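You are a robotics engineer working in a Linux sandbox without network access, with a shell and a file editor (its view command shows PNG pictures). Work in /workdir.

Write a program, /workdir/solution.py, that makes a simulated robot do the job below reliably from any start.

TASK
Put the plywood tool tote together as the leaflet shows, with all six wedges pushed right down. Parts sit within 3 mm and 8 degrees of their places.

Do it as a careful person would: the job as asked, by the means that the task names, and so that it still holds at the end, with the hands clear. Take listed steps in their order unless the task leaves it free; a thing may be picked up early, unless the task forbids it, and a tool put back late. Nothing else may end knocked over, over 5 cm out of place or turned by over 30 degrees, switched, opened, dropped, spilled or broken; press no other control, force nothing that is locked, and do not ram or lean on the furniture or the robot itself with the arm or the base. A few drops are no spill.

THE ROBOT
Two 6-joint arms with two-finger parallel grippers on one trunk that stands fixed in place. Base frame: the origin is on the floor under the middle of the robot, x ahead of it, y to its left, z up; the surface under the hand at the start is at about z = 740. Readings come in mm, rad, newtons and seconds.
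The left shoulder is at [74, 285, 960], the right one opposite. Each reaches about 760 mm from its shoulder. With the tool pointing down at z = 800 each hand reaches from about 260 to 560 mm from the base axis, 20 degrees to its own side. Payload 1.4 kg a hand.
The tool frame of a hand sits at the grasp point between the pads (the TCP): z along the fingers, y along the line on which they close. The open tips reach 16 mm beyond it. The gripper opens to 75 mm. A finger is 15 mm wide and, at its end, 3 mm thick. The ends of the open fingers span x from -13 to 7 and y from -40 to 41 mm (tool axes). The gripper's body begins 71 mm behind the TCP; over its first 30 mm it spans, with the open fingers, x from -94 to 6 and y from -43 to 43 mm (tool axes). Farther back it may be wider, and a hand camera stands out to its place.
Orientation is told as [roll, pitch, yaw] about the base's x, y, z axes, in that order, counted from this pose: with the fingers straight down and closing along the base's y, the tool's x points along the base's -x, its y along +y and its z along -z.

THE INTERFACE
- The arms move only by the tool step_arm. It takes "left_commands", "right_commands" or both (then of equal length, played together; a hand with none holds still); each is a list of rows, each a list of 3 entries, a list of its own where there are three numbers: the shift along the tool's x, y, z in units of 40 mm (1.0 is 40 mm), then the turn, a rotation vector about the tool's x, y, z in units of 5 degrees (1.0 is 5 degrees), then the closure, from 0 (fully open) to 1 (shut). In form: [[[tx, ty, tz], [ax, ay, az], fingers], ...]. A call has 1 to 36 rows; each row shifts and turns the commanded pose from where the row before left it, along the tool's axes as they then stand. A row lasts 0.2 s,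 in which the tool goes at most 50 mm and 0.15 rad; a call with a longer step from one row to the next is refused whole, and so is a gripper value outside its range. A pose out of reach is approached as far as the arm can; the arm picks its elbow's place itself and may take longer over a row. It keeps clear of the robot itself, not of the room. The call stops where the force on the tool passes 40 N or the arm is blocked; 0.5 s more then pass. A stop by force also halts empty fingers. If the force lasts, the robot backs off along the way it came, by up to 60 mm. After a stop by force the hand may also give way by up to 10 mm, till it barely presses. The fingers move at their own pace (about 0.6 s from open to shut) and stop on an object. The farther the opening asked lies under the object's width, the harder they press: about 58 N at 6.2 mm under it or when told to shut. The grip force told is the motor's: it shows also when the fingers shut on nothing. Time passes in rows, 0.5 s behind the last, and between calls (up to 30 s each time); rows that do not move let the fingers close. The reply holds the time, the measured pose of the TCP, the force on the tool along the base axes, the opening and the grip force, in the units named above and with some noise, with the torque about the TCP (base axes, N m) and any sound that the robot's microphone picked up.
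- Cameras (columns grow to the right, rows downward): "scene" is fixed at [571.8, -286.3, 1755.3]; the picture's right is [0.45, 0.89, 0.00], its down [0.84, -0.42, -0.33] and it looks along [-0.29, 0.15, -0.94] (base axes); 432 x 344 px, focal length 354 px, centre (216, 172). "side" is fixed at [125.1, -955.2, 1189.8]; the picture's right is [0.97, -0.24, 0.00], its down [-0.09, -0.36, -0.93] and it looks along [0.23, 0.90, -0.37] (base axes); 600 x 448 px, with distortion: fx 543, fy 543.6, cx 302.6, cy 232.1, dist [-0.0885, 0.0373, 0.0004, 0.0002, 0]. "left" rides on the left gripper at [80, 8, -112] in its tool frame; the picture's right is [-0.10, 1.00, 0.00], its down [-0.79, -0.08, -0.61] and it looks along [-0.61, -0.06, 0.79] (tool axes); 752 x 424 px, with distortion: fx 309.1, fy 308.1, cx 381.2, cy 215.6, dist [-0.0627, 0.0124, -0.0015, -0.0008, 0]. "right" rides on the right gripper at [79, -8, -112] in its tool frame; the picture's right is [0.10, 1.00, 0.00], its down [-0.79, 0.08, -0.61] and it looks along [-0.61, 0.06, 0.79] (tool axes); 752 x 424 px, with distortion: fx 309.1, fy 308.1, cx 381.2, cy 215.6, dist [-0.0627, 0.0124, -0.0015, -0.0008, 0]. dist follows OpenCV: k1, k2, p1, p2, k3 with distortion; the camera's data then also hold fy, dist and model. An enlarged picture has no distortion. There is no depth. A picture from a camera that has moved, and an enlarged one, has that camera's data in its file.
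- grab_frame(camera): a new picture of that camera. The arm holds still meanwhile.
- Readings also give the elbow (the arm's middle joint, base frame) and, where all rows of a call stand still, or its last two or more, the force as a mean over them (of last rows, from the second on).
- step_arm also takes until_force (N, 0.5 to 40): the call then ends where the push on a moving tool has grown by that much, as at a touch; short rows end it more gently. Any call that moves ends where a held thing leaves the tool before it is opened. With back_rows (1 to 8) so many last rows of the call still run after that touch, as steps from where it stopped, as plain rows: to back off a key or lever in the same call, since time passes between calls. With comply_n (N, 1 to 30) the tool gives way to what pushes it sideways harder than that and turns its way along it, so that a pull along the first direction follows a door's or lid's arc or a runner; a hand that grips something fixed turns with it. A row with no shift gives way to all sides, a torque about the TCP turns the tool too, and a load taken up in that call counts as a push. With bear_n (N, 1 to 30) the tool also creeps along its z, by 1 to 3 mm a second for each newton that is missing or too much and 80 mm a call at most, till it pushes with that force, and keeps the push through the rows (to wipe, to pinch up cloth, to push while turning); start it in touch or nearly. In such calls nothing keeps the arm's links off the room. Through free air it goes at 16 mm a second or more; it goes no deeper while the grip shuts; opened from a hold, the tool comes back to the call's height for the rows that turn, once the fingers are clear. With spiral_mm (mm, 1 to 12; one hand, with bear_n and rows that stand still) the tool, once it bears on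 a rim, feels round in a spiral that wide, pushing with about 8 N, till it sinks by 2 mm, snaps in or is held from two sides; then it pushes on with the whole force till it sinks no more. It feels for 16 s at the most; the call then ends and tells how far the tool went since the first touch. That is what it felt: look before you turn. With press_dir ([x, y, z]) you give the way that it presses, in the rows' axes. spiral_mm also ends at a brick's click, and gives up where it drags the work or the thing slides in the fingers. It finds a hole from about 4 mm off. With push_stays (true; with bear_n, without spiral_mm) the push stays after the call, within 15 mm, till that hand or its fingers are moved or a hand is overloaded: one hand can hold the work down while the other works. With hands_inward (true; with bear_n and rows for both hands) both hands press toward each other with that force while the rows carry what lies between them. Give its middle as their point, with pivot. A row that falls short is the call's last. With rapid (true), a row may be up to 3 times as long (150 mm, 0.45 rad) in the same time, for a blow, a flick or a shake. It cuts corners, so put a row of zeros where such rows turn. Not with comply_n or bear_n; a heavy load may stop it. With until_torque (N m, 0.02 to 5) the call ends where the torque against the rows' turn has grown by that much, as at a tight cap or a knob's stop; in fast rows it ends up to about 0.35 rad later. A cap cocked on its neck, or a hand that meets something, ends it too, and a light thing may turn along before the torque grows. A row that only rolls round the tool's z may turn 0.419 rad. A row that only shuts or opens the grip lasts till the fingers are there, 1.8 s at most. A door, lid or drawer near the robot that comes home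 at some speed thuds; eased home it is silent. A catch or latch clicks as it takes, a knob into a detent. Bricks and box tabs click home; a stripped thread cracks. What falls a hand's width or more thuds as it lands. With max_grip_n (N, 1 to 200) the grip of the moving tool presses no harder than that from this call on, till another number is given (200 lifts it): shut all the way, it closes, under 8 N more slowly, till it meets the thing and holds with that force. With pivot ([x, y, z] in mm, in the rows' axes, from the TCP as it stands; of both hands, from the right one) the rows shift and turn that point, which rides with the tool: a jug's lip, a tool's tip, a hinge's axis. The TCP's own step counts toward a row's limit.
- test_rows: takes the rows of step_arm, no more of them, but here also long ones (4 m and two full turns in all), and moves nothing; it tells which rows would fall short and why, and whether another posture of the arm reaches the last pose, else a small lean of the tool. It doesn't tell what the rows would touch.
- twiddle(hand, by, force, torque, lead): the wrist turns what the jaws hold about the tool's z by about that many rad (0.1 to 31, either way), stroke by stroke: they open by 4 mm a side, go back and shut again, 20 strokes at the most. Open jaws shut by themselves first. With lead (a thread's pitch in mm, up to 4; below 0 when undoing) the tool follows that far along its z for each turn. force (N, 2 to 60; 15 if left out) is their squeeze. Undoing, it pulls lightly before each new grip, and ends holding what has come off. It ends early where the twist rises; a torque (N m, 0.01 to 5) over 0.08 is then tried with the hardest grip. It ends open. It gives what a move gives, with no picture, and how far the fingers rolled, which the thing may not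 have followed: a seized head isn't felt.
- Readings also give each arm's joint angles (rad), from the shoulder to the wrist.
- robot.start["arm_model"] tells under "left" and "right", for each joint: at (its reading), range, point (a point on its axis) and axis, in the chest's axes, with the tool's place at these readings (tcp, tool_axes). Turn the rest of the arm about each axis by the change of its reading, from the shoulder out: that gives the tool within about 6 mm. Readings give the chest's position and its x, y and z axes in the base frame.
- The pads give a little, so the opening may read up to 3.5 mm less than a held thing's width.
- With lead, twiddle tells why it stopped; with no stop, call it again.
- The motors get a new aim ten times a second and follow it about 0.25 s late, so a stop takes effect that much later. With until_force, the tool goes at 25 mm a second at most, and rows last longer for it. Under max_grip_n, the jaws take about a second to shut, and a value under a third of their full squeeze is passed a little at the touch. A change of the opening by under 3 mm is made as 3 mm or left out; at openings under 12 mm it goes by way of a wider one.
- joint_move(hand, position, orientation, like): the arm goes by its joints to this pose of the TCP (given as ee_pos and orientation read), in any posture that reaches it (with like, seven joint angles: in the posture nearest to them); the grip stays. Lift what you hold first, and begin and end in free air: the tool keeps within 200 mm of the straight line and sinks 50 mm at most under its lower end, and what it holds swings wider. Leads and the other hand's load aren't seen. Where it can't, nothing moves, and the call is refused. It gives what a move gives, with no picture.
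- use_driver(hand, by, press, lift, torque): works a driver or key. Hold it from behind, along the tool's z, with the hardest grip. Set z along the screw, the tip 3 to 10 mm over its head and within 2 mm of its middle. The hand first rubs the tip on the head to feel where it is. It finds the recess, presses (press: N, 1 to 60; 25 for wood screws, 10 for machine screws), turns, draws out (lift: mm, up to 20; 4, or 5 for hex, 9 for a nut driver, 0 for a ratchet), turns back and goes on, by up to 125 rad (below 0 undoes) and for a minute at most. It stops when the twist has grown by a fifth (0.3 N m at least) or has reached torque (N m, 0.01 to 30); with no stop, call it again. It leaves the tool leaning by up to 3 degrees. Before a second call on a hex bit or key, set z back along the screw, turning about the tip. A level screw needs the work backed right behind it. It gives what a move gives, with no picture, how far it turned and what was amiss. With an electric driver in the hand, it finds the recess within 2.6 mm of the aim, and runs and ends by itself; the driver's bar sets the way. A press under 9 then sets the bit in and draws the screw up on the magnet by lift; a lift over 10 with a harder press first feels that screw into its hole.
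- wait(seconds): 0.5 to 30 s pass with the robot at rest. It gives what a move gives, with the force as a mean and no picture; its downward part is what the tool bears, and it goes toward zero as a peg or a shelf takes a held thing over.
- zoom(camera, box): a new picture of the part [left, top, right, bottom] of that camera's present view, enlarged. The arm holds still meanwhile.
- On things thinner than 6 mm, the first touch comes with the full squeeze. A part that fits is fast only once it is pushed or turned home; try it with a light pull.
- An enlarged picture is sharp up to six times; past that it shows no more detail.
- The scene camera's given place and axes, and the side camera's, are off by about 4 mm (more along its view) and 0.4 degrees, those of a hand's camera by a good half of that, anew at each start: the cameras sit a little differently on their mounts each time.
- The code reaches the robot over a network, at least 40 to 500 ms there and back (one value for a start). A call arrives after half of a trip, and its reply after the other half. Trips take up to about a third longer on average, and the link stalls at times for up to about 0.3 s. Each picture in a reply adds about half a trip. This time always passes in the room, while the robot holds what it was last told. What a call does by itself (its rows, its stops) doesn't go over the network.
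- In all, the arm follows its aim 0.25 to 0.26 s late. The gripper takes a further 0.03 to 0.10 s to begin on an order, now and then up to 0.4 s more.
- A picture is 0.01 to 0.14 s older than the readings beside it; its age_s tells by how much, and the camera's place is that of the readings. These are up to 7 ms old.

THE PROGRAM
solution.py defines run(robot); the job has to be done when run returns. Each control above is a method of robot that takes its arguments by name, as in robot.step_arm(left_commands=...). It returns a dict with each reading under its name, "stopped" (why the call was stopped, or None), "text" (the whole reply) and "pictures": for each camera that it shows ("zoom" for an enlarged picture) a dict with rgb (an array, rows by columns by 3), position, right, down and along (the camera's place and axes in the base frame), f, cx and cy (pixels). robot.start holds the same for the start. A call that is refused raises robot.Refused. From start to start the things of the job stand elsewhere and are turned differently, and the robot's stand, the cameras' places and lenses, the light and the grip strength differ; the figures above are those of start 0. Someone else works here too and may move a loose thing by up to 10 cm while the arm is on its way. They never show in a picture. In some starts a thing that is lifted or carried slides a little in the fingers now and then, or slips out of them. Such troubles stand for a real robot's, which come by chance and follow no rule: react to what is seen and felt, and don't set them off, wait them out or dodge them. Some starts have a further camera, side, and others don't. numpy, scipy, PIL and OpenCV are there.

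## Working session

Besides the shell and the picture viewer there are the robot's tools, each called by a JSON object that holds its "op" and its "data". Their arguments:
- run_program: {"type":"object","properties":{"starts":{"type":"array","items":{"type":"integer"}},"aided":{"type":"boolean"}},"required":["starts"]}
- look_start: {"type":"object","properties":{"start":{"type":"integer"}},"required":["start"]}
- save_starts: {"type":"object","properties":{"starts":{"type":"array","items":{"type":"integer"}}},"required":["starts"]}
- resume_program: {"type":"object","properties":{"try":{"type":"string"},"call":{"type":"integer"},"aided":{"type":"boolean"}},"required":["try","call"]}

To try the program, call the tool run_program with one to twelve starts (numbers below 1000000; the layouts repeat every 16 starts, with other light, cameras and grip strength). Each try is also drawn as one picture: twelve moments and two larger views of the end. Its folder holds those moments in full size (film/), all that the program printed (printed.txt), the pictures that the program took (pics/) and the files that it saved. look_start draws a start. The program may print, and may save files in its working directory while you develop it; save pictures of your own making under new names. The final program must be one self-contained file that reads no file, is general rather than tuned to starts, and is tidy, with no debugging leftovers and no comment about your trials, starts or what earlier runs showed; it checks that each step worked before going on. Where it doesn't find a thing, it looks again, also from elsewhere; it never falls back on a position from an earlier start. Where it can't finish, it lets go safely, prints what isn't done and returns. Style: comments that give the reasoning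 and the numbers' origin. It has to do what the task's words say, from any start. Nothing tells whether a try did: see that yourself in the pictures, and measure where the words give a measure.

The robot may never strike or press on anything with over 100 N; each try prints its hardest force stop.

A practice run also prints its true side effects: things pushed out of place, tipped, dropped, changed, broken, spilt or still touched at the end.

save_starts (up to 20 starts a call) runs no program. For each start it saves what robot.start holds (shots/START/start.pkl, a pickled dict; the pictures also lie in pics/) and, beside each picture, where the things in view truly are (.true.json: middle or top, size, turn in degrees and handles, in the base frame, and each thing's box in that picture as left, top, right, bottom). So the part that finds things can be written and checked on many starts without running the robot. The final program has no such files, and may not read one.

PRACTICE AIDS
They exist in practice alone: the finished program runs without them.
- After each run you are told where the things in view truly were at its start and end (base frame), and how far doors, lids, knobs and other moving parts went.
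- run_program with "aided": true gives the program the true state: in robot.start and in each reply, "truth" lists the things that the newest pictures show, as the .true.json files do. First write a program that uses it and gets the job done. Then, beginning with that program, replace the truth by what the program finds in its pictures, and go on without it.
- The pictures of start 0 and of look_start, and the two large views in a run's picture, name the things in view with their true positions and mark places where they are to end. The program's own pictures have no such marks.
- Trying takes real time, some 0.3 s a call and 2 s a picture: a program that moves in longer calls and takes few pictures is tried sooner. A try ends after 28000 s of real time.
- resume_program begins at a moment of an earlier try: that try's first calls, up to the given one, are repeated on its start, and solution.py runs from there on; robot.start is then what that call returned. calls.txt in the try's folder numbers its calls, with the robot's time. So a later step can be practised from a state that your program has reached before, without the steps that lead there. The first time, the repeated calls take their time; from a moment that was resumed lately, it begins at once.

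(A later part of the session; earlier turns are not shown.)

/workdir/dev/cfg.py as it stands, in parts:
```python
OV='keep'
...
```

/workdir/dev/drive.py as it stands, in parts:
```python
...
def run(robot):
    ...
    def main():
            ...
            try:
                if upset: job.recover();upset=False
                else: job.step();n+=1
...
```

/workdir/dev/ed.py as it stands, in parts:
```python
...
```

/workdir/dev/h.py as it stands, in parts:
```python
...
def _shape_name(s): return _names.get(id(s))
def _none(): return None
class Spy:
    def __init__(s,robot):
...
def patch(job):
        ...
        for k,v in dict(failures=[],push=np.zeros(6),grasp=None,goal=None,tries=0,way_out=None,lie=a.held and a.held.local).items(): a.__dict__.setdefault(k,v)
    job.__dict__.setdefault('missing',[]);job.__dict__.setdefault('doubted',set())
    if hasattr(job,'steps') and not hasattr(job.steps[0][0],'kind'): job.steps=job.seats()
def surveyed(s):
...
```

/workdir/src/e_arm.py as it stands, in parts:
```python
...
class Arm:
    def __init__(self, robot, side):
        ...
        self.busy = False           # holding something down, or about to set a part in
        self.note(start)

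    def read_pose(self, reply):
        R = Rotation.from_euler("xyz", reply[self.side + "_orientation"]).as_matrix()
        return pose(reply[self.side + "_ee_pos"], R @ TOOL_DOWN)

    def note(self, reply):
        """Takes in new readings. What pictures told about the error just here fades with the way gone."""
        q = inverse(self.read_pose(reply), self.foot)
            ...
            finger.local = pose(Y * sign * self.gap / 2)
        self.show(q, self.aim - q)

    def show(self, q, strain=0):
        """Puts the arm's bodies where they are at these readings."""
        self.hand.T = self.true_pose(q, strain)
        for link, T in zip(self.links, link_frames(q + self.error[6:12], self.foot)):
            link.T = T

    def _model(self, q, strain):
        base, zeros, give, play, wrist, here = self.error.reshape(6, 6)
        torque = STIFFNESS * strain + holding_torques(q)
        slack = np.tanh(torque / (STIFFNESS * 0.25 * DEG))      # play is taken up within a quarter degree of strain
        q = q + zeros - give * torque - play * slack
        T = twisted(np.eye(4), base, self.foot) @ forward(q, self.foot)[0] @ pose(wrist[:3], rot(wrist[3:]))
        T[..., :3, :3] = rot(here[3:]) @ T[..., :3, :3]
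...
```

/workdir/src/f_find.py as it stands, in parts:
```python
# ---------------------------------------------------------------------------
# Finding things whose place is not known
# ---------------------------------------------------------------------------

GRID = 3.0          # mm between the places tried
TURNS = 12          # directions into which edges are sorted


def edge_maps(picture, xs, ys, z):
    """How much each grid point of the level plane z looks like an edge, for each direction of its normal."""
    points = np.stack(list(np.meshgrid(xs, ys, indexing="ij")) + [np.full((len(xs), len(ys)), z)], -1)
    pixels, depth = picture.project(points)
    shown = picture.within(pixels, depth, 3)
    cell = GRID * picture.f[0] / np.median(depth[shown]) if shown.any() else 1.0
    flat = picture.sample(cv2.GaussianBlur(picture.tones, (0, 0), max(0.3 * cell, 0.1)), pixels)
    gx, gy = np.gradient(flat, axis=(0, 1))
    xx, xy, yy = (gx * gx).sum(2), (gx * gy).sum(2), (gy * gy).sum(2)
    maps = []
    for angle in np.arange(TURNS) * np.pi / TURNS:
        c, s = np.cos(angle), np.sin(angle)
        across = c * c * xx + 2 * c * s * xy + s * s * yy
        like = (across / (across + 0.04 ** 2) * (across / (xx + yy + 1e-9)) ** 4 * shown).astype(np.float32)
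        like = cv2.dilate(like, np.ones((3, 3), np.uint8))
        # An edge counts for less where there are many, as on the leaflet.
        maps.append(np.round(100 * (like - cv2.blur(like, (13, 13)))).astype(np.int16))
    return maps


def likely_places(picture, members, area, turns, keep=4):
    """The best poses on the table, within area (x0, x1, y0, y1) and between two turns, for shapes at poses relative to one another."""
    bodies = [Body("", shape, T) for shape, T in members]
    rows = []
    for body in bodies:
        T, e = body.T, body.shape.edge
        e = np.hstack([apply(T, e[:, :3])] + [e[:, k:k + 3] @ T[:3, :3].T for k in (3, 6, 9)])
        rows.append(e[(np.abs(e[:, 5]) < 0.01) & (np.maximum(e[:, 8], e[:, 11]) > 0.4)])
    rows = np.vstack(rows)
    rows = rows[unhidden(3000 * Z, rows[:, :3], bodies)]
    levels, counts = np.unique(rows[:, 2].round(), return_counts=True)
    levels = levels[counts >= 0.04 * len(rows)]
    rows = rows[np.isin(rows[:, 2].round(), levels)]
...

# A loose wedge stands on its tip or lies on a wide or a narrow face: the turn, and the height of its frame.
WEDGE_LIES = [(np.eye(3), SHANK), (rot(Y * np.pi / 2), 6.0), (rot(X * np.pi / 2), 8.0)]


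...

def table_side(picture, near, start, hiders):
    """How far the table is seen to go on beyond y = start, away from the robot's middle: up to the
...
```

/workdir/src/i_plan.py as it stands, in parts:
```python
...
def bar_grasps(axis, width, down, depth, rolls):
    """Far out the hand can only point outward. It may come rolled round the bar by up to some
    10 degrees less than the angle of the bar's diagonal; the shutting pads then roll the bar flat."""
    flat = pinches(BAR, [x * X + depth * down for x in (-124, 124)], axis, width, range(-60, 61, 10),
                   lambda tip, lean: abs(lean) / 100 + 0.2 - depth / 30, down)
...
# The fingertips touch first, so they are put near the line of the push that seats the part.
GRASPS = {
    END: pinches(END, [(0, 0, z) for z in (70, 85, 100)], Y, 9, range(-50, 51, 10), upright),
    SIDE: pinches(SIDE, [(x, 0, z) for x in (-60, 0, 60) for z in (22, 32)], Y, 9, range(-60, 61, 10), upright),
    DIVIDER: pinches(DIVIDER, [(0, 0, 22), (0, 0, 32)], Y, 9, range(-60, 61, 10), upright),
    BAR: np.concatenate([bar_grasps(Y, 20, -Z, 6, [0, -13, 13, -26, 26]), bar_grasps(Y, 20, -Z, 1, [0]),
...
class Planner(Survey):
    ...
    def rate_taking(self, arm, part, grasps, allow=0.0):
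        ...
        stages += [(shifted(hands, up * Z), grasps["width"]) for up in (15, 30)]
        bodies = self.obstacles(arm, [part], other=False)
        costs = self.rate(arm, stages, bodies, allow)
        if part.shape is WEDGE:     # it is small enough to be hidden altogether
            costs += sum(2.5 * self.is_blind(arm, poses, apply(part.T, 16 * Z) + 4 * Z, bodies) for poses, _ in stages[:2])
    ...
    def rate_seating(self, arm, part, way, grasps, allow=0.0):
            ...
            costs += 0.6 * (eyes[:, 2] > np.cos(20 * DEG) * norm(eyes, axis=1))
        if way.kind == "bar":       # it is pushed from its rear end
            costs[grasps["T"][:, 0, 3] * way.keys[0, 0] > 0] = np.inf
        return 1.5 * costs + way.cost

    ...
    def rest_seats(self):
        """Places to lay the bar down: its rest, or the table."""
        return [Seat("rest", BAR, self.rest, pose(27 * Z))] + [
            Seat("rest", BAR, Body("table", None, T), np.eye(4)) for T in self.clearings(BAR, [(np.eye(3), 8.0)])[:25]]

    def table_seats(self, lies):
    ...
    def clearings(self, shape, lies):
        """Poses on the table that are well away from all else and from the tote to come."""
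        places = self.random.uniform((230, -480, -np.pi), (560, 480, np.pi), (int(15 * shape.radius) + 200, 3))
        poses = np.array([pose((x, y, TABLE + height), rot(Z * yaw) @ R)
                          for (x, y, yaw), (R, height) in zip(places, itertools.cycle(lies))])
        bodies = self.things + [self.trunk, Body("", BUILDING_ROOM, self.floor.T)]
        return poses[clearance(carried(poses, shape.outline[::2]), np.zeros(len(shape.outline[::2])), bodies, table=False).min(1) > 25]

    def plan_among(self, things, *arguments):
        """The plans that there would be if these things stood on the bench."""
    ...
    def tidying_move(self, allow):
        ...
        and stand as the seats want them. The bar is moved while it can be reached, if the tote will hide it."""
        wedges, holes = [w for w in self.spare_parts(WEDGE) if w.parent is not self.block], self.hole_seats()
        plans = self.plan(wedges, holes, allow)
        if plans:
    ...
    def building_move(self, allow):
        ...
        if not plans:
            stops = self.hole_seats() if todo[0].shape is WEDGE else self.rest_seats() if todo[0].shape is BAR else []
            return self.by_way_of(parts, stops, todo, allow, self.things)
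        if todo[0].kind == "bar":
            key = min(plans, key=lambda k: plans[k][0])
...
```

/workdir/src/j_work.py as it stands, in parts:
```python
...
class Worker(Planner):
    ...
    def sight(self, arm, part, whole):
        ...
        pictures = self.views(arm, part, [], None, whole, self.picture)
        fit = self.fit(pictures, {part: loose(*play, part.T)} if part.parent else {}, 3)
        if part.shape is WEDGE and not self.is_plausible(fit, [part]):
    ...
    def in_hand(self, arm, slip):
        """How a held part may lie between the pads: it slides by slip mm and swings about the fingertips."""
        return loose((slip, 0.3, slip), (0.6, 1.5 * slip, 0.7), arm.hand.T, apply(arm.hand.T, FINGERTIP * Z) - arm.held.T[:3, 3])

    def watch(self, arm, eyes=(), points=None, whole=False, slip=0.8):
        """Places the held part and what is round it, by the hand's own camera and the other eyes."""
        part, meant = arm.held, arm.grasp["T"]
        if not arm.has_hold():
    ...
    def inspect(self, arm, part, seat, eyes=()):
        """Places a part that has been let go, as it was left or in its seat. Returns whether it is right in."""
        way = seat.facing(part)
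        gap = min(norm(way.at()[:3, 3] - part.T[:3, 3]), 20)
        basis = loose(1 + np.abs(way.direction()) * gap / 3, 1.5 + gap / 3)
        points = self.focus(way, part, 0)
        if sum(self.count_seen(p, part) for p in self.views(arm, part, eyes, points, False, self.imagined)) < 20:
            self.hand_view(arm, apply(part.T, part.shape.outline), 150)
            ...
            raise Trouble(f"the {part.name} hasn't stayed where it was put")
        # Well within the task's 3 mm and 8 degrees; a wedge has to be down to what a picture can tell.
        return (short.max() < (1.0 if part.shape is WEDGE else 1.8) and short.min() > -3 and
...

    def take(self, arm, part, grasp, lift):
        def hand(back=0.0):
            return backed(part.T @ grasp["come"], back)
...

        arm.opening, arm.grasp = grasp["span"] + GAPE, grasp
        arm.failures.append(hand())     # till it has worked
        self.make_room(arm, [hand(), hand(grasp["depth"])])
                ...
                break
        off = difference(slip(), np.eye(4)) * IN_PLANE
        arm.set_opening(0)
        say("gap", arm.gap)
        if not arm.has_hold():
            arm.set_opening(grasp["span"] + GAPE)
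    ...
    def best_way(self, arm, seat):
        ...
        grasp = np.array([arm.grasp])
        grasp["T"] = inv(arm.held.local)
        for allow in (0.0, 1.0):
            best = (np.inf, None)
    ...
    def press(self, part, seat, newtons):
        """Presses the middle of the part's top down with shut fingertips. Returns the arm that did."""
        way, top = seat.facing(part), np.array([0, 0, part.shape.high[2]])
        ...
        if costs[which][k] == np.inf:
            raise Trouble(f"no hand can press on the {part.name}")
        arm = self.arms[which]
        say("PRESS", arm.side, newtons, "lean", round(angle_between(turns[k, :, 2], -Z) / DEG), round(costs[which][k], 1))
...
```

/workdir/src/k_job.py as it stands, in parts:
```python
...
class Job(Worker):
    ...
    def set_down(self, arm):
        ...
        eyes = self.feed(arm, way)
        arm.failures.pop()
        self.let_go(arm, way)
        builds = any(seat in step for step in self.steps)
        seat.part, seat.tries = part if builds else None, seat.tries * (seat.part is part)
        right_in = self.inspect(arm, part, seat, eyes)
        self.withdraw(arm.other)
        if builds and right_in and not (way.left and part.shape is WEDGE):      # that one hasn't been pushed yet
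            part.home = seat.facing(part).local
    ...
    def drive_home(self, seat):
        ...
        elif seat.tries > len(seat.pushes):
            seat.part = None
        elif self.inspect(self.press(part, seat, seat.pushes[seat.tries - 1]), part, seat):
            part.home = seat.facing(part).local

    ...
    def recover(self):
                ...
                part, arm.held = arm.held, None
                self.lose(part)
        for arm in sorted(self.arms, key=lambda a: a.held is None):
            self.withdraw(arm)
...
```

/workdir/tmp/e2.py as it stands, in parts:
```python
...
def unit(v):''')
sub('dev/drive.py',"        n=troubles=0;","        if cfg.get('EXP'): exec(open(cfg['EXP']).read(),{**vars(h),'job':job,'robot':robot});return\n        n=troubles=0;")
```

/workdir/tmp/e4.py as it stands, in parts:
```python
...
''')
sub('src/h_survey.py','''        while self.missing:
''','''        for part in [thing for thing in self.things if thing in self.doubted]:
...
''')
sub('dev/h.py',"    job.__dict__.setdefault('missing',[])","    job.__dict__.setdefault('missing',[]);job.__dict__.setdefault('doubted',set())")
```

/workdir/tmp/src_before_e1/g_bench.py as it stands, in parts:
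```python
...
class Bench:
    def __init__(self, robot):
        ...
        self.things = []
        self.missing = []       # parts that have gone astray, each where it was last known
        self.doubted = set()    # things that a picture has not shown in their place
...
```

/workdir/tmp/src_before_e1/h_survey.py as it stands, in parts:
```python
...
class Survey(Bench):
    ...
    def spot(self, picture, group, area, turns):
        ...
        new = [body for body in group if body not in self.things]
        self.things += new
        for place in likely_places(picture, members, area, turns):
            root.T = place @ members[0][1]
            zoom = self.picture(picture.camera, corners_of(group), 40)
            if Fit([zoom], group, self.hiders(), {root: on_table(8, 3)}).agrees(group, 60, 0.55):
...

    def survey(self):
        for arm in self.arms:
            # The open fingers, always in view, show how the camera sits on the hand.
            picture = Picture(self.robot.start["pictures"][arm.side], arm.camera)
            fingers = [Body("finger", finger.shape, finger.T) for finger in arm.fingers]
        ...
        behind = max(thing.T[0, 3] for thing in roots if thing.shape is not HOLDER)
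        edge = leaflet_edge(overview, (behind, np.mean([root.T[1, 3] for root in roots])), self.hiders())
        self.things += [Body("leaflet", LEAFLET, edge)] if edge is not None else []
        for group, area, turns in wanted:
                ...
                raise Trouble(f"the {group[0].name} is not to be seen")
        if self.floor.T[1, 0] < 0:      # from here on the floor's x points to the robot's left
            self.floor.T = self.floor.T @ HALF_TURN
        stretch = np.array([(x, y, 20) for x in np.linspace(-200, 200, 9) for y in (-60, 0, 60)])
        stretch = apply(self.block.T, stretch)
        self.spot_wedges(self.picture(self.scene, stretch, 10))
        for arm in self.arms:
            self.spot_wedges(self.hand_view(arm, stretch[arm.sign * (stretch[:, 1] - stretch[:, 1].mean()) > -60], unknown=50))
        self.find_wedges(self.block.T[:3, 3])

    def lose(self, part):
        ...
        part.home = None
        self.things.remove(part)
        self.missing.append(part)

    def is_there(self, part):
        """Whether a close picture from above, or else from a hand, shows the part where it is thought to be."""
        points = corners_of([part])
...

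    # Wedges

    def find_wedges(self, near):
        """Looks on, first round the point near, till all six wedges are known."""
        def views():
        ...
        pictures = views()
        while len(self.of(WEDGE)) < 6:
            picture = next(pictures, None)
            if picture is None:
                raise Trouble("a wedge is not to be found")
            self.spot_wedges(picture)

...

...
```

```bash
cd /workdir/dev; cat > e3.py <<'E'
from ed import sub
import re
# --- table extent
sub('h_survey','''        if self.floor.T[1, 0] < 0:      # from here on the floor's x points to the robot's left
            self.floor.T = self.floor.T @ HALF_TURN
''','''        if self.floor.T[1, 0] < 0:      # from here on the floor's x points to the robot's left
            self.floor.T = self.floor.T @ HALF_TURN
        self.floor_place = self.floor.T
        # The table stands square to the robot and comes at least as near as what stands on it.
        feet = corners_of([self.block] + self.of(HOLDER))
        near = feet[:, 0].min()
        sides = [table_side(overview, near, y, hiders) for y in (feet[:, 1].min(), feet[:, 1].max())]
        self.table_top = np.array([(near, sides[0] + 40), (WORK_AREA[1], sides[1] - 40)])
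''')
sub('h_survey','''        edge = leaflet_edge(overview, (behind, np.mean([root.T[1, 3] for root in roots])), self.hiders())
''','''        hiders = [Body("", body.shape, body.T, margin=3) for body in self.hiders()]      # as they stood for the overview
        edge = leaflet_edge(overview, (behind, np.mean([root.T[1, 3] for root in roots])), hiders)
''')
sub('h_survey','''    def survey(self):
        for arm in self.arms:
''','''    def survey(self):
        self.things = []
        for arm in self.arms:
''')
sub('i_plan','''        places = self.random.uniform((230, -480, -np.pi), (560, 480, np.pi), (int(15 * shape.radius) + 200, 3))
        poses = np.array([pose((x, y, TABLE + height), rot(Z * yaw) @ R)
                          for (x, y, yaw), (R, height) in zip(places, itertools.cycle(lies))])
        bodies = self.things + [self.trunk, Body("", BUILDING_ROOM, self.floor.T)]
        return poses[clearance(carried(poses, shape.outline[::2]), np.zeros(len(shape.outline[::2])), bodies, table=False).min(1) > 25]
''','''        low, high = self.table_top
        places = self.random.uniform((*low, -np.pi), (600, high[1], np.pi), (int(25 * shape.radius), 3))
        poses = np.array([pose((x, y, TABLE + height), rot(Z * yaw) @ R)
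                          for (x, y, yaw), (R, height) in zip(places, itertools.cycle(lies))])
        points = carried(poses, shape.outline[::3])
        bodies = self.things + [self.trunk, Body("", BUILDING_ROOM, self.floor.T)]
        room = clearance(points, np.zeros(points.shape[1]), bodies, table=False).min(1)
        return poses[(room > 25) & ((points[..., :2] > low) & (points[..., :2] < high)).all((1, 2))]
''')
sub('i_plan','''        """Places to lay the bar down: its rest, or the table."""
        return [Seat("rest", BAR, self.rest, pose(27 * Z))] + [
            Seat("rest", BAR, Body("table", None, T), np.eye(4)) for T in self.clearings(BAR, [(np.eye(3), 8.0)])[:25]]
''','''        """Places to lay the bar down: on the table, or on its rest."""
        places = [Body("table", None, T) for T in self.clearings(BAR, LIES[BAR][:1])[:25]]
        return [Seat("rest", BAR, place, np.eye(4)) for place in places] + [Seat("rest", BAR, self.rest, pose(27 * Z))]
''')
sub('f_find','''# A loose wedge stands on its tip or lies on a wide or a narrow face: the turn, and the height of its frame.
WEDGE_LIES = [(np.eye(3), SHANK), (rot(Y * np.pi / 2), 6.0), (rot(X * np.pi / 2), 8.0)]
''','''# How a loose part can stand or lie on a level: the turn, and the height of its frame.
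WEDGE_LIES = [(np.eye(3), SHANK), (rot(Y * np.pi / 2), 6.0), (rot(X * np.pi / 2), 8.0)]
LIES = {BAR: [(np.eye(3), 8.0), (rot(X * np.pi / 2), 10.0)],
        **{panel: [(np.eye(3), 0.0), (rot(X * np.pi / 2), 4.5)] for panel in (END, SIDE, DIVIDER)}}
''')
# --- the rolled bar
sub('e_arm','''        self.show(q, self.aim - q)

    def show(''','''        self.show(q, self.aim - q)
        if self.held and self.held.shape is BAR:
            self.follow_roll()
            self.held.local = self.lie if self.held.local[1, :3] @ self.lie[1, :3] < 0.99 else self.held.local

    def follow_roll(self):
        """A bar that is held by two opposite edges may roll onto a pair of faces at any time; the gap tells which."""
        if 12 < self.gap < self.grasp["width"] - 2:
            self.grasp["width"], axis = (20, Y) if self.gap > 17.5 else (16, Z)
            closing = self.lie[1, :3]
            turn = pose(R=rot(X * np.arcsin(cross(closing, axis * np.sign(closing @ axis))[0])))
            self.grasp["T"], self.lie = turn @ self.grasp["T"], self.lie @ inv(turn)

    def show(''')
sub('i_plan','''    """Far out the hand can only point outward. It may come rolled round the bar by up to some
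    10 degrees less than the angle of the bar's diagonal; the shutting pads then roll the bar flat."""
''','''    """Far out the hand can only point outward, so it may come rolled round the bar. The shutting
    pads roll the bar flat, unless they come within some 13 degrees of its diagonal."""
''')
sub('i_plan','''        if way.kind == "bar":       # it is pushed from its rear end
            costs[grasps["T"][:, 0, 3] * way.keys[0, 0] > 0] = np.inf
''','''        if way.kind == "bar":       # it is pushed from its rear end, and in a grip in which it can't roll
            costs[(grasps["T"][:, 0, 3] * way.keys[0, 0] > 0) | (grasps["span"] > grasps["width"] + 3.5)] = np.inf
''')
sub('j_work','''        grasp["T"] = inv(arm.held.local)
''','''        grasp["T"], grasp["span"] = inv(arm.held.local), grasp["width"] + 4 * (grasp["width"] > 21)
''')
sub('j_work','''        """How a held part may lie between the pads: it slides by slip mm and swings about the fingertips."""
        return loose((slip, 0.3, slip), (0.6, 1.5 * slip, 0.7), arm.hand.T, apply(arm.hand.T, FINGERTIP * Z) - arm.held.T[:3, 3])
''','''        """How a held part may lie between the pads: it slides by slip mm and swings about the fingertips.
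        The bar, held by two edges, may also have rolled a little."""
        part = arm.held
        basis = loose((slip, 0.3, slip), (0.6, 1.5 * slip, 0.7), arm.hand.T, apply(arm.hand.T, FINGERTIP * Z) - part.T[:3, 3])
        return np.hstack([basis, loose(0, (2 * slip, 0, 0), part.T)]) if arm.grasp["width"] > 21 else basis
''')
sub('j_work','''    def take(self, arm, part, grasp, lift):
        def hand(''','''    def close_on(self, arm, part, grasp):
        """Brings the open fingers round the part, by sight, and shuts them."""
        def hand(''')
sub('j_work','''        arm.opening, arm.grasp = grasp["span"] + GAPE, grasp
''','''        arm.opening, arm.grasp = grasp["span"] + GAPE, grasp.copy()
        arm.grasp["T"], arm.grasp["width"] = grasp["come"], grasp["span"]
''')
sub('j_work','''        off = difference(slip(), np.eye(4)) * IN_PLANE
        arm.set_opening(0)
        say("gap", arm.gap)
''','''        arm.lie = inv(grasp["come"] @ twisted(np.eye(4), difference(slip(), np.eye(4)) * IN_PLANE))
        arm.set_opening(0)
        say("gap", arm.gap)
        if part.shape is BAR:
            arm.follow_roll()
''')
sub('j_work','''        arm.failures.pop()
        part.parent, part.local, part.home = arm.hand, inv(grasp["T"] @ twisted(np.eye(4), off)), None
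        arm.held, arm.lie, arm.way_out = part, part.local, None
''','''        arm.failures.pop()

    def take(self, arm, part, grasp, lift):
        self.close_on(arm, part, grasp)
        part.parent, part.local, part.home = arm.hand, arm.lie, None
        arm.held, arm.way_out = part, None
''')
sub('j_work','''fit = self.fit(pictures, {part: loose(*play, part.T)} if part.parent else {}, 3)''',
 '''fit = self.fit(pictures, {part: loose(*play, part.T)} if part.parent and part.home is None else {}, 3)''')
# --- the floor can be dragged
sub('i_plan','''GRASPS = {
''','''GRASPS = {
    FLOOR: pinches(FLOOR, [(x, y, 24) for x in (-131, 131) for y in (-TENON_Y, TENON_Y)], Y, 26, range(-60, 61, 10),
                   lambda tip, lean: abs(lean) / 100),
''')
sub('i_plan','''        bodies = self.obstacles(arm, [part], other=False)
        costs = self.rate(arm, stages, bodies, allow)
        if part.shape is WEDGE:''','''        bodies = self.obstacles(arm, [part], other=False)
        costs = self.rate(arm, stages, bodies, allow)
        if part.shape is WEDGE:''')
# --- staged wedges
sub('i_plan','''        wedges, holes = [w for w in self.spare_parts(WEDGE) if w.parent is not self.block], self.hole_seats()
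''','''        wedges = [w for w in self.spare_parts(WEDGE) if w.parent is not self.block and w is not self.waiting]
        holes = self.hole_seats()
''')
sub('i_plan','''            stops = self.hole_seats() if todo[0].shape is WEDGE else self.rest_seats() if todo[0].shape is BAR else []
            return self.by_way_of(parts, stops, todo, allow, self.things)
''','''            move = None
            for stops in self.places_to_lay(todo[0].shape):
                move = move or self.by_way_of(parts, stops, todo, allow, self.things)
            self.waiting = move and move[0]
            return move
''')
sub('i_plan','''    def plan_among(self''','''    def places_to_lay(self, shape):
        """Lists of places where a part can be put down and taken anew, the safer ones first."""
        if shape is WEDGE:
            return [self.hole_seats(), self.table_seats(WEDGE_LIES[:1]), self.table_seats(WEDGE_LIES[1:])]
        if shape is BAR:
            return [self.rest_seats()]
        return [[Seat("holder", shape, holder, pose((0, HOLDER_SLOTS[shape], 9))) for holder in self.of(HOLDER)
                 if not any(panel.parent is holder for panel in self.of(shape))]]

    def plan_among(self''')
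sub('g_bench','''        self.missing = []  ''','''        self.steps = []         # the seats of each step of the leaflet
        self.waiting = None     # a part that has been put down only to be taken in another grip
        self.missing = []  ''')
# --- losing and finding go to the job
s=open('/workdir/src/h_survey.py').read()
a=s.index('    def is_there(self, part):');b=s.index('    # Wedges\n')
s=s[:a]+s[b:]
s=s.replace('''        self.things.remove(part)
        self.missing.append(part)
''','''        self.things.remove(part)
        self.missing.append(part)
        for seat in itertools.chain(*self.steps):
            seat.part = None if seat.part is part else seat.part
''')
s=s.replace('''        self.things += new
        for place in likely_places(picture, members, area, turns):
            root.T = place @ members[0][1]
''','''        places = [place @ members[0][1] for place in likely_places(picture, members, area, turns, 8)]
        places = [T for T in places if self.is_vacant(root.shape, T)] if root.shape in LIES else places
        self.things += new
        for root.T in places[:4]:
''')
s=s.replace('''self.is_vacant(T)]''','''self.is_vacant(WEDGE, T)]''')
s=s.replace('''    def is_vacant(self, T):
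        return clearance(apply(shifted(T, 3 * Z), WEDGE.outline)[None], np.zeros(len(WEDGE.outline)), self.things).min() > -3
''','''    def is_vacant(self, shape, T):
        return clearance(apply(shifted(T, 3 * Z), shape.outline)[None], np.zeros(len(shape.outline)), self.things).min() > -3
''')
open('/workdir/src/h_survey.py','w').write(s)
sub('j_work','''            seat.part = None
            self.lose(part)
''','''            self.lose(part)
''')
sub('j_work','''        # Well within the task's''','''        if part.parent is None:     # one picture tells its height badly, but it lies on the table
            part.T = twisted(way.at(), difference(part.T, way.at()) * (1, 1, 0, 0, 0, 1))
        # Well within the task's''')
sub('j_work','''        """Presses the middle of the part's top down with shut fingertips. Returns the arm that did."""''',
'''        """Presses the middle of the part's top down with shut fingertips. Returns the arm that did, if one can."""''')
sub('j_work','''            raise Trouble(f"no hand can press on the {part.name}")
''','''            return None
''')
sub('j_work','''        """Places a part that has been let go, as it was left or in its seat. Returns whether it is right in."""
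        way = seat.facing(part)
''','''        """Places a part that has been let go, as it was left or in its seat. Returns whether it is right in."""
        way = seat.facing(part)
        if arm is None:
            arm = max(self.arms, key=lambda a: a.sign * part.T[1, 3] - 1000 * bool(a.held))
            self.hand_view(arm, apply(part.T, part.shape.outline), 150 + part.shape.radius)
''')
open('/workdir/src/k_job.py','w').write('''# ---------------------------------------------------------------------------
# Finding again what has been moved or dropped
# ---------------------------------------------------------------------------

class Finder(Worker):
    def close_views(self, points):
        """Close pictures of the points: from above, and then from each free hand."""
        yield self.picture(self.scene, points, 60)
        for arm in sorted(self.arms, key=lambda a: -a.sign * points[:, 1].mean()):
            try:
                if not arm.held:
                    self.hand_view(arm, points, 200)
                    yield self.picture(arm.camera, points, 60)
            except Trouble:
                pass

    def is_there(self, part):
        for picture in self.close_views(apply(part.T, part.shape.outline)):
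            count, share = self.fit([picture]).seen(part)
            if count >= 25 and not 0.4 < share < 0.6:
                return share > 0.5
        return True

    def find_in_seat(self, part):
        """Looks whether a part that has gone from beside an open seat has dropped into it, or part of the way."""
        seats = [seat for step in self.steps for seat in step if seat.shape is part.shape and not seat.part]
        seat = min(seats, key=lambda seat: norm(seat.at()[:3, 3] - part.T[:3, 3]), default=None)
        if seat is None or norm(seat.at()[:3, 3] - part.T[:3, 3]) > seat.depth + 40:
            return False
        way, before = seat.facing(part), part.T
        guesses = [before] + [way.at(short) for short in np.arange(0, min(seat.depth, 60), 8)]
        points = np.vstack([apply(T, part.shape.outline) for T in (before, way.at())])
        for picture in itertools.islice(self.close_views(points), 1, None):
            found = []
            for part.T in guesses:
                fit = Fit([picture], [part], self.hiders() + [part], {part: loose(1.2 + 2.5 * np.abs(way.direction()), 3)}, 3)
                if fit.agrees([part], 25, 0.65) and offsets(part, way)[0].max() < seat.depth:
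                    found.append((fit.score, part.T))
            if found:
                part.T = max(found, key=lambda f: f[0])[1]
                part.ride_on(seat.on)
                self.things.append(part)
                seat.part, seat.tries = part, 0
                return True
        part.T = before
        return False

    def find_on_table(self, part):
        """Looks for a panel or the bar round where it was, standing or lying."""
        area = around(part.T[:3, 3], 200)
        for picture in itertools.chain([self.overview()], self.hand_views(area, 165)):
            for R, height in LIES[part.shape]:
                part.T = pose((*part.T[:2, 3], TABLE + height), R)
                if self.spot(picture, [part], area, (0, 2 * np.pi)):
                    return
        raise Trouble(f"the {part.name} is not to be found")

    def take_stock(self):
        overview = self.overview()
        for root in [self.floor, self.block, self.rest] + self.of(HOLDER):
            group = [root] + [thing for thing in self.group(root) if thing is not root]
            fit = self.fit([self.picture(self.scene, corners_of(group), 40)], {root: on_table(3, 1.5)})
            if not fit.agrees(group, 30, 0.5) and not fit.agrees([root], 30, 0.6):
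                area, turns = around(root.T[:3, 3], 130), heading(root.T) + np.array([-60, 60]) * DEG
                if not any(self.spot(picture, group, area, turns)
                           for picture in itertools.chain([overview], self.hand_views(area, 165))):
                    raise Trouble(f"the {root.name} is not to be seen")
        for part in [thing for thing in self.things if thing in self.doubted and thing.shape in GRASPS]:
            if part is not self.floor and not any(arm.held is part for arm in self.arms) and not self.is_there(part):
                say("LOST", part.name, part.T[:3, 3].round())
                self.lose(part)
        while self.missing:
            part = self.missing[0]
            if self.find_in_seat(part):
                pass
            elif part.shape is WEDGE:
                self.find_wedges(part.T[:3, 3], 7 - sum(other.shape is WEDGE for other in self.missing))
            else:
                self.find_on_table(part)
            say("FOUND", self.things[-1].name, self.things[-1].T[:3, 3].round(), self.things[-1].T[2, :3].round(1))
            self.missing.pop(0)
        self.doubted = set()


# ---------------------------------------------------------------------------
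# The whole job
# ---------------------------------------------------------------------------

class Job(Finder):
    def take_next(self):
        part, seat, cost, arm, grasp, way = self.next_move()
        say("=====", seat.kind, seat.at()[:3, 3].round(), "part", part.T[:3, 3].round(), arm.side, round(cost, 1), "left", way.left, "ask", way.cost,
            "lean", round(angle_between((way.at() @ grasp["T"])[:3, 2], -Z) / DEG), "w", grasp["width"])
        arm.goal, arm.tries = seat, 0
        self.take(arm, part, grasp, 66 if part.parent is self.floor and part.shape is not WEDGE else 32)

    def set_down(self, arm):
        """Puts what the arm holds into the seat that it is meant for or, failing that, where it can be taken anew."""
        part, arm.tries = arm.held, arm.tries + 1
        places = self.places_to_lay(part.shape)
        for seat in itertools.chain([arm.goal] * (arm.tries <= 2), *(places if arm.tries <= 3 else places[::-1])):
            way = self.bring(arm, seat)
            if way:
                break
        else:
            raise Trouble(f"the {part.name} can't be put anywhere")
        say("  way", way.kind, "left", way.left, "ask", way.cost)
        arm.failures.append(way.at() @ inv(part.local))     # till it has worked
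        eyes = self.feed(arm, way)
        arm.failures.pop()
        self.let_go(arm, way)
        for other in itertools.chain(*self.steps):
            if other is seat:
                seat.part, seat.tries = part, seat.tries * (seat.part is part)
            elif other.part is part:
                other.part = None
        right_in = self.inspect(arm, part, seat, eyes)
        self.withdraw(arm.other)
        if seat.part and right_in and not (way.left and part.shape is WEDGE):      # that one hasn't been pushed yet
            part.home = seat.facing(part).local
        if seat.kind == "block" and not right_in and offsets(part, seat.facing(part))[0].max() > 4:
            self.inspect(self.press(part, seat, 4), part, seat)

    def drive_home(self, seat):
        """Works on a part that is in its seat but not right in. If that is of no use, it is taken out again."""
        part, seat.tries = seat.part, seat.tries + 1
        pushed_by_hand = seat.kind in ("end", "bar")
        if seat.tries > len(seat.pushes) and not pushed_by_hand:
            seat.part = None
        elif self.inspect(None if pushed_by_hand else self.press(part, seat, seat.pushes[seat.tries - 1]), part, seat):
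            part.home = seat.facing(part).local
        elif pushed_by_hand:
            plan = self.plan([part], [seat], 0.6).get((part, seat))
            if plan is None:
                raise Trouble(f"the {part.name} can't be pushed right in")
            _, arm, grasp, _ = plan
            arm.goal, arm.tries = seat, 0
            self.take(arm, part, grasp, 0)

    def drag_back(self):
        """Slides the tote back to where its floor lay, which leaves the hands most room and reach.
        It is drawn by a tenon, or by an end once that is wedged."""
        way = difference(self.floor_place, self.floor.T)
        moves = [twisted(self.floor.T, way * share) @ inv(self.floor.T) for share in (0.5, 1)]
        handles = [self.floor] + [seat.part for seat in self.steps[0] if all(wedge.is_done() for wedge in self.steps[1])]
        options = []
        for arm, part in itertools.product(self.arms, handles):
            grasps = GRASPS[part.shape]
            hands, wide = part.T @ grasps["T"], grasps["width"] + GAPE
            stages = [(backed(move @ hands, back), wide) for move in moves for back in (0, grasps["depth"] + 15)]
            costs = (self.rate_taking(arm, part, grasps, 0.3) + grasps["cost"] + self.shunning(arm, hands) +
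                     self.rate(arm, stages, self.obstacles(arm, self.group(self.floor), other=False), 0.3))
            options.append((costs.min(), arm, part, grasps[costs.argmin()]))
        cost, arm, part, grasp = min(options, key=lambda option: option[0])
        say("DRAG", way[:2].round(), round(way[5] / DEG), arm.side, part.name, round(cost, 1))
        if cost == np.inf:
            return
        self.close_on(arm, part, grasp)
        before = arm.hand.T
        stopped = arm.line(moves[-1] @ before, 6, 0.6, 3)
        arm.relax()
        gone = difference(arm.hand.T @ inv(before) @ self.floor.T, self.floor.T)
        self.floor.T = twisted(self.floor.T, gone * (1, 1, 0, 0, 0, 1))
        arm.way_out = backed(arm.hand.T, grasp["depth"] + 15)
        arm.set_opening(grasp["width"] + GAPE)
        self.withdraw(arm)
        must(stopped)
        self.take_stock()

    def regroup(self):
        """Gets the hands out of the work and looks at the whole bench again."""
        for arm in self.arms:
            if arm.held and arm.gap < 4:
                part, arm.held = arm.held, None
                self.lose(part)
            elif arm.held and not arm.has_hold():       # it has turned in the fingers, and is only laid down
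                arm.grasp["width"], arm.tries = arm.gap + 1, 3
        for arm in sorted(self.arms, key=lambda a: a.held is None):
            self.withdraw(arm)
        self.take_stock()
        way = difference(self.floor_place, self.floor.T)
        if (norm(way[:3]) > 25 or abs(way[5]) > 12 * DEG) and not any(arm.held for arm in self.arms):
            self.drag_back()

    def step(self):
        holding = [arm for arm in self.arms if arm.held]
        unfinished = [seat for seat in self.open_seats() if seat.part]
        if holding:
            self.set_down(holding[0])
        elif unfinished:
            self.drive_home(unfinished[0])
        elif self.doubted:
            say("DOUBTED", [(t.name, t.T[:3, 3].round()) for t in self.doubted])
            self.regroup()
        else:
            self.take_next()
''')
sub('h_survey','''    def find_wedges(self, near):
        """Looks on, first round the point near, till all six wedges are known."""''','''    def find_wedges(self, near, count=6):
        """Looks on, first round the point near, till so many wedges are known."""''')
sub('h_survey','''        while len(self.of(WEDGE)) < 6:
            picture = next(pictures, None)
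            if picture is None:
                raise Trouble("a wedge is not to be found")
            self.spot_wedges(picture)
''','''        while len(self.of(WEDGE)) < count:
            picture = next(pictures, None)
            if picture is None:
                raise Trouble("a wedge is not to be found")
            self.spot_wedges(picture)
''')
sub('dev/drive.py','job.recover()','job.regroup()')
sub('dev/h.py','''    job.__dict__.setdefault('missing',[])''','''    if not hasattr(job,'table_top'):
        feet=corners_of([job.block]+job.of(HOLDER));job.table_top=np.array([(feet[:,0].min(),feet[:,1].min()-190),(760,feet[:,1].max()+190)]);job.floor_place=job.floor.T
    job.__dict__.setdefault('waiting',None);job.__dict__.setdefault('missing',[])''')
sub('dev/h.py',"if hasattr(job,'steps') and not","if getattr(job,'steps',0) and not")
E
python e3.py && sed -i 's/^def table_side/\n\ndef table_side/' ../src/f_find.py && (python t25.py 2 4 8 10 14 0 6 12 > ../tmp/plan_a.txt 2>&1 &) ; python t25.py 7 11 13 9 15 1 3 5 > ../tmp/plan_b.txt 2>&1; sleep 15; cat ../tmp/plan_?.txt
```

```text
2 re[ 515. -506.]:r3.4/-20w20s25A0.5 | ba:r2.1/-40w20s20 3 s
4 re[540. 490.]:l4.0/-20w20s25A0.5 | ba:l3.6/-30w20s20A0.8 2 s
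8 re[ 503. -640.]:r3.2/-10w20s25A0.5 | ba:r2.2/0w20s20 4 s
10 re[ 506. -431.]:r3.9/-20w20s25A0.5 | ba:r2.4/-30w20s20 3 s
14 re[ 557. -470.]:r3.9/-30w20s25A0.5 | ba:r2.0/-40w20s20 2 s
0 | ba:l1.0/-50w20s20 3 s
6 | ba:r1.6/0w20s23 2 s
12 | ba:r1.3/10w20s20 3 s
7 re[ 484. -466.]:r3.8/-20w20s25A0.5 | ba:r3.4/-30w20s20A0.4 3 s
11 re[471. 511.]:l3.6/-10w20s25A0.5 | ba:l2.5/10w20s20 4 s
13 re[ 498. -339.]:r3.2/0w20s25A0.5 | ba:r2.6/-30w20s20 4 s
9 | ba:r2.2/-50w20s23 1 s
15 | ba:l2.6/20w20s23 1 s
1 | ba:r1.8/30w20s20 4 s
3 | ba:l1.1/0w20s20 3 s
5 | ba:l1.1/10w20s20 2 s
```

```bash
cd /workdir/dev; cat > e4.py <<'E'
from ed import sub
sub('e_arm','''            self.follow_roll()
            self.held.local = self.lie if self.held.local[1, :3] @ self.lie[1, :3] < 0.99 else self.held.local
''','''            self.follow_roll()
''')
sub('e_arm','''self.lie @ inv(turn)
''','''self.lie @ inv(turn)
            if self.held:
                self.held.local = self.lie
''')
sub('k_job','''            if self.find_in_seat(part):
                pass
            elif part.shape is WEDGE:
                self.find_wedges(part.T[:3, 3], 7 - sum(other.shape is WEDGE for other in self.missing))
            else:
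                self.find_on_table(part)
''','''            if part.shape is WEDGE:     # the search for one may have turned up another as well
                count = 7 - sum(other.shape is WEDGE for other in self.missing)
                if len(self.of(WEDGE)) < count and not self.find_in_seat(part):
                    self.find_wedges(part.T[:3, 3], count)
            elif not self.find_in_seat(part):
                self.find_on_table(part)
''')
sub('k_job','''        places = self.places_to_lay(part.shape)
''','''        if arm.tries == 3 and arm.goal.kind == "wedge":     # what it is to hold may have slid over its hole
            for seat in self.steps[4] if arm.goal.on is self.bar else self.steps[0]:
                if seat.part:
                    seat.part.home = None
        places = self.places_to_lay(part.shape)
''')
sub('h_survey','''        for arm in self.arms:
            # The open fingers, always in view, show how the camera sits on the hand.
            picture = Picture(self.robot.start["pictures"][arm.side], arm.camera)
            fingers = [Body("finger", finger.shape, finger.T) for finger in arm.fingers]
            if not Fit([picture], fingers, fingers, {arm.camera: loose(2.3, 0.23)}).agrees(fingers, 60, 0.7):
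                raise Trouble(f"the {arm.side} camera doesn't show its fingers")
''','')
sub('e_arm','''        self.note(start)

''','''        self.note(start)
        # The open fingers, always in view, show how the camera sits on the hand.
        fingers = [Body("finger", finger.shape, finger.T) for finger in self.fingers]
        fit = Fit([Picture(start["pictures"][side], self.camera)], fingers, fingers, {self.camera: loose(2.3, 0.23)})
        if not fit.agrees(fingers, 60, 0.6):
            fit.undo()

''')
s=open('/workdir/src/k_job.py').read()
s=s[:s.index('    def step(self):')]+'''    def review(self):
        """A last look at the tote from either side. Returns whether every part is still in its place."""
        for arm in self.arms:
            points = corners_of(self.group(self.floor))
            self.hand_view(arm, points[arm.sign * (points[:, 1] - self.floor.T[1, 3]) > 0], 240)
        self.doubted &= set(self.group(self.floor))
        if self.doubted:
            say("DOUBTED", [(t.name, t.T[:3, 3].round()) for t in self.doubted])
            self.take_stock()
        return not self.open_seats()

    def step(self):
        """Does the next thing that there is to do. Returns whether the tote is finished."""
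        holding = [arm for arm in self.arms if arm.held]
        unfinished = [seat for seat in self.open_seats() if seat.part]
        if not self.steps:
            self.survey()
            self.steps = self.seats()
        elif self.upset:
            self.regroup()
        elif holding:
            self.set_down(holding[0])
        elif unfinished:
            self.drive_home(unfinished[0])
        elif not self.open_seats():
            return self.review()
        elif self.doubted:
            say("DOUBTED", [(t.name, t.T[:3, 3].round()) for t in self.doubted])
            self.regroup()
        else:
            self.take_next()
        return False

    def attempt(self, action):
        """Runs the action and notes whether it has gone wrong; a fit that breaks down counts as that, too."""
        try:
            result, self.upset = action(), 0
            return result
        except (Trouble, self.robot.Refused, ValueError) as trouble:
            say("TROUBLE", trouble)
            print(f"Hitch: {trouble}.")
            self.upset, self.troubles = self.upset + 1, self.troubles + 1
            return None

    def stand_down(self):
        """Lays down what is still held, and takes the hands away."""
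        for arm in self.arms * 3:
            self.attempt(lambda: self.withdraw(arm))
            if arm.held and arm.gap > 4:
                arm.tries = max(arm.tries, 3)
                self.attempt(lambda: self.set_down(arm))
        for arm in self.arms:
            if arm.held:        # no place will take it: it is lowered onto whatever is under it
                drop = next(mm for mm in range(0, 900, 2) if clearance(
                    corners_of([arm.held])[None] - mm * Z, np.zeros(len(arm.held.shape.corners)), self.obstacles(arm)).min() < 3)
                self.attempt(lambda: arm.line(shifted(arm.hand.T, -drop * Z), 6))
                arm.held.ride_on(None)
                arm.held = None
                self.attempt(lambda: arm.set_opening(75))
        for arm in self.arms * 2:
            self.attempt(lambda: self.park(arm, 105))

    def work(self):
        finished = False
        for _ in range(MOST_STEPS):
            finished = self.attempt(self.step)
            if finished or self.upset >= MOST_IN_A_ROW or self.troubles >= MOST_TROUBLES:
                break
        self.stand_down()
        if finished:
            print("The tote is together and all six wedges are down.")
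        else:
            left = [seat.kind for step in self.steps for seat in step if not seat.is_done()]
            left = [kind for k, kind in enumerate(left) if kind != "bar" or "bar" in left[:k]]
            print("Not done: " + (", ".join(left) or "the last check" if self.steps else "the parts were not all found") + ".")


def run(robot):
    Job(robot).work()
'''
s=s.replace('''class Job(Finder):
''','''# A smooth run takes some 40 steps; these limits only end one that gets nowhere.
MOST_STEPS, MOST_TROUBLES, MOST_IN_A_ROW = 200, 25, 4


class Job(Finder):
    upset = 0       # steps that have gone wrong in a row
    troubles = 0    # and in all

''')
open('/workdir/src/k_job.py','w').write(s)
open('/workdir/dev/drive.py','w').write('''"""dev driver: runs the job with checkpoints; settings in /workdir/dev/cfg.py"""
import h
from h import *
class Enough(Exception): pass
def run(robot):
    cfg={};exec(open('/workdir/dev/cfg.py').read(),cfg)
    h.OV=cfg.get('OV',True)
    h.VERBOSE=cfg.get('VERBOSE',False)
    lib.MOST_TROUBLES=cfg.get('TROUBLES',25)
    robot=begin(robot)
    step=Job.step;n=[0]
    def stepped(job):
        if job.steps: keep(f'ck_{robot.n}',job);say('CHECKPOINT',robot.n,'cpu',round(time.process_time()))
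        n[0]+=1
        if n[0]>cfg.get('STEPS',999): raise Enough('steps used')
        try: return step(job)
        except ValueError: say(traceback.format_exc());raise
    Job.step=stepped
    def main():
        if cfg.get('RESUME'):
            job=load(cfg['RESUME']);attach(job,robot);patch(job);robot.n=int(cfg['RESUME'].split('_')[-1][:-4]);job.troubles=0
        else: job=Job(robot)
        if cfg.get('EXP'): exec(open(cfg['EXP']).read(),{**vars(h),'job':job,'robot':robot});return
        job.work();keep(f'end_{robot.n}',job)
    guarded(main)
''')
E
python e4.py; python -m pyflakes --version 2>/dev/null; python -c "import drive"; printf "OV='keep'\nTROUBLES=6\n" > cfg.py
```

```text
(no output)
```

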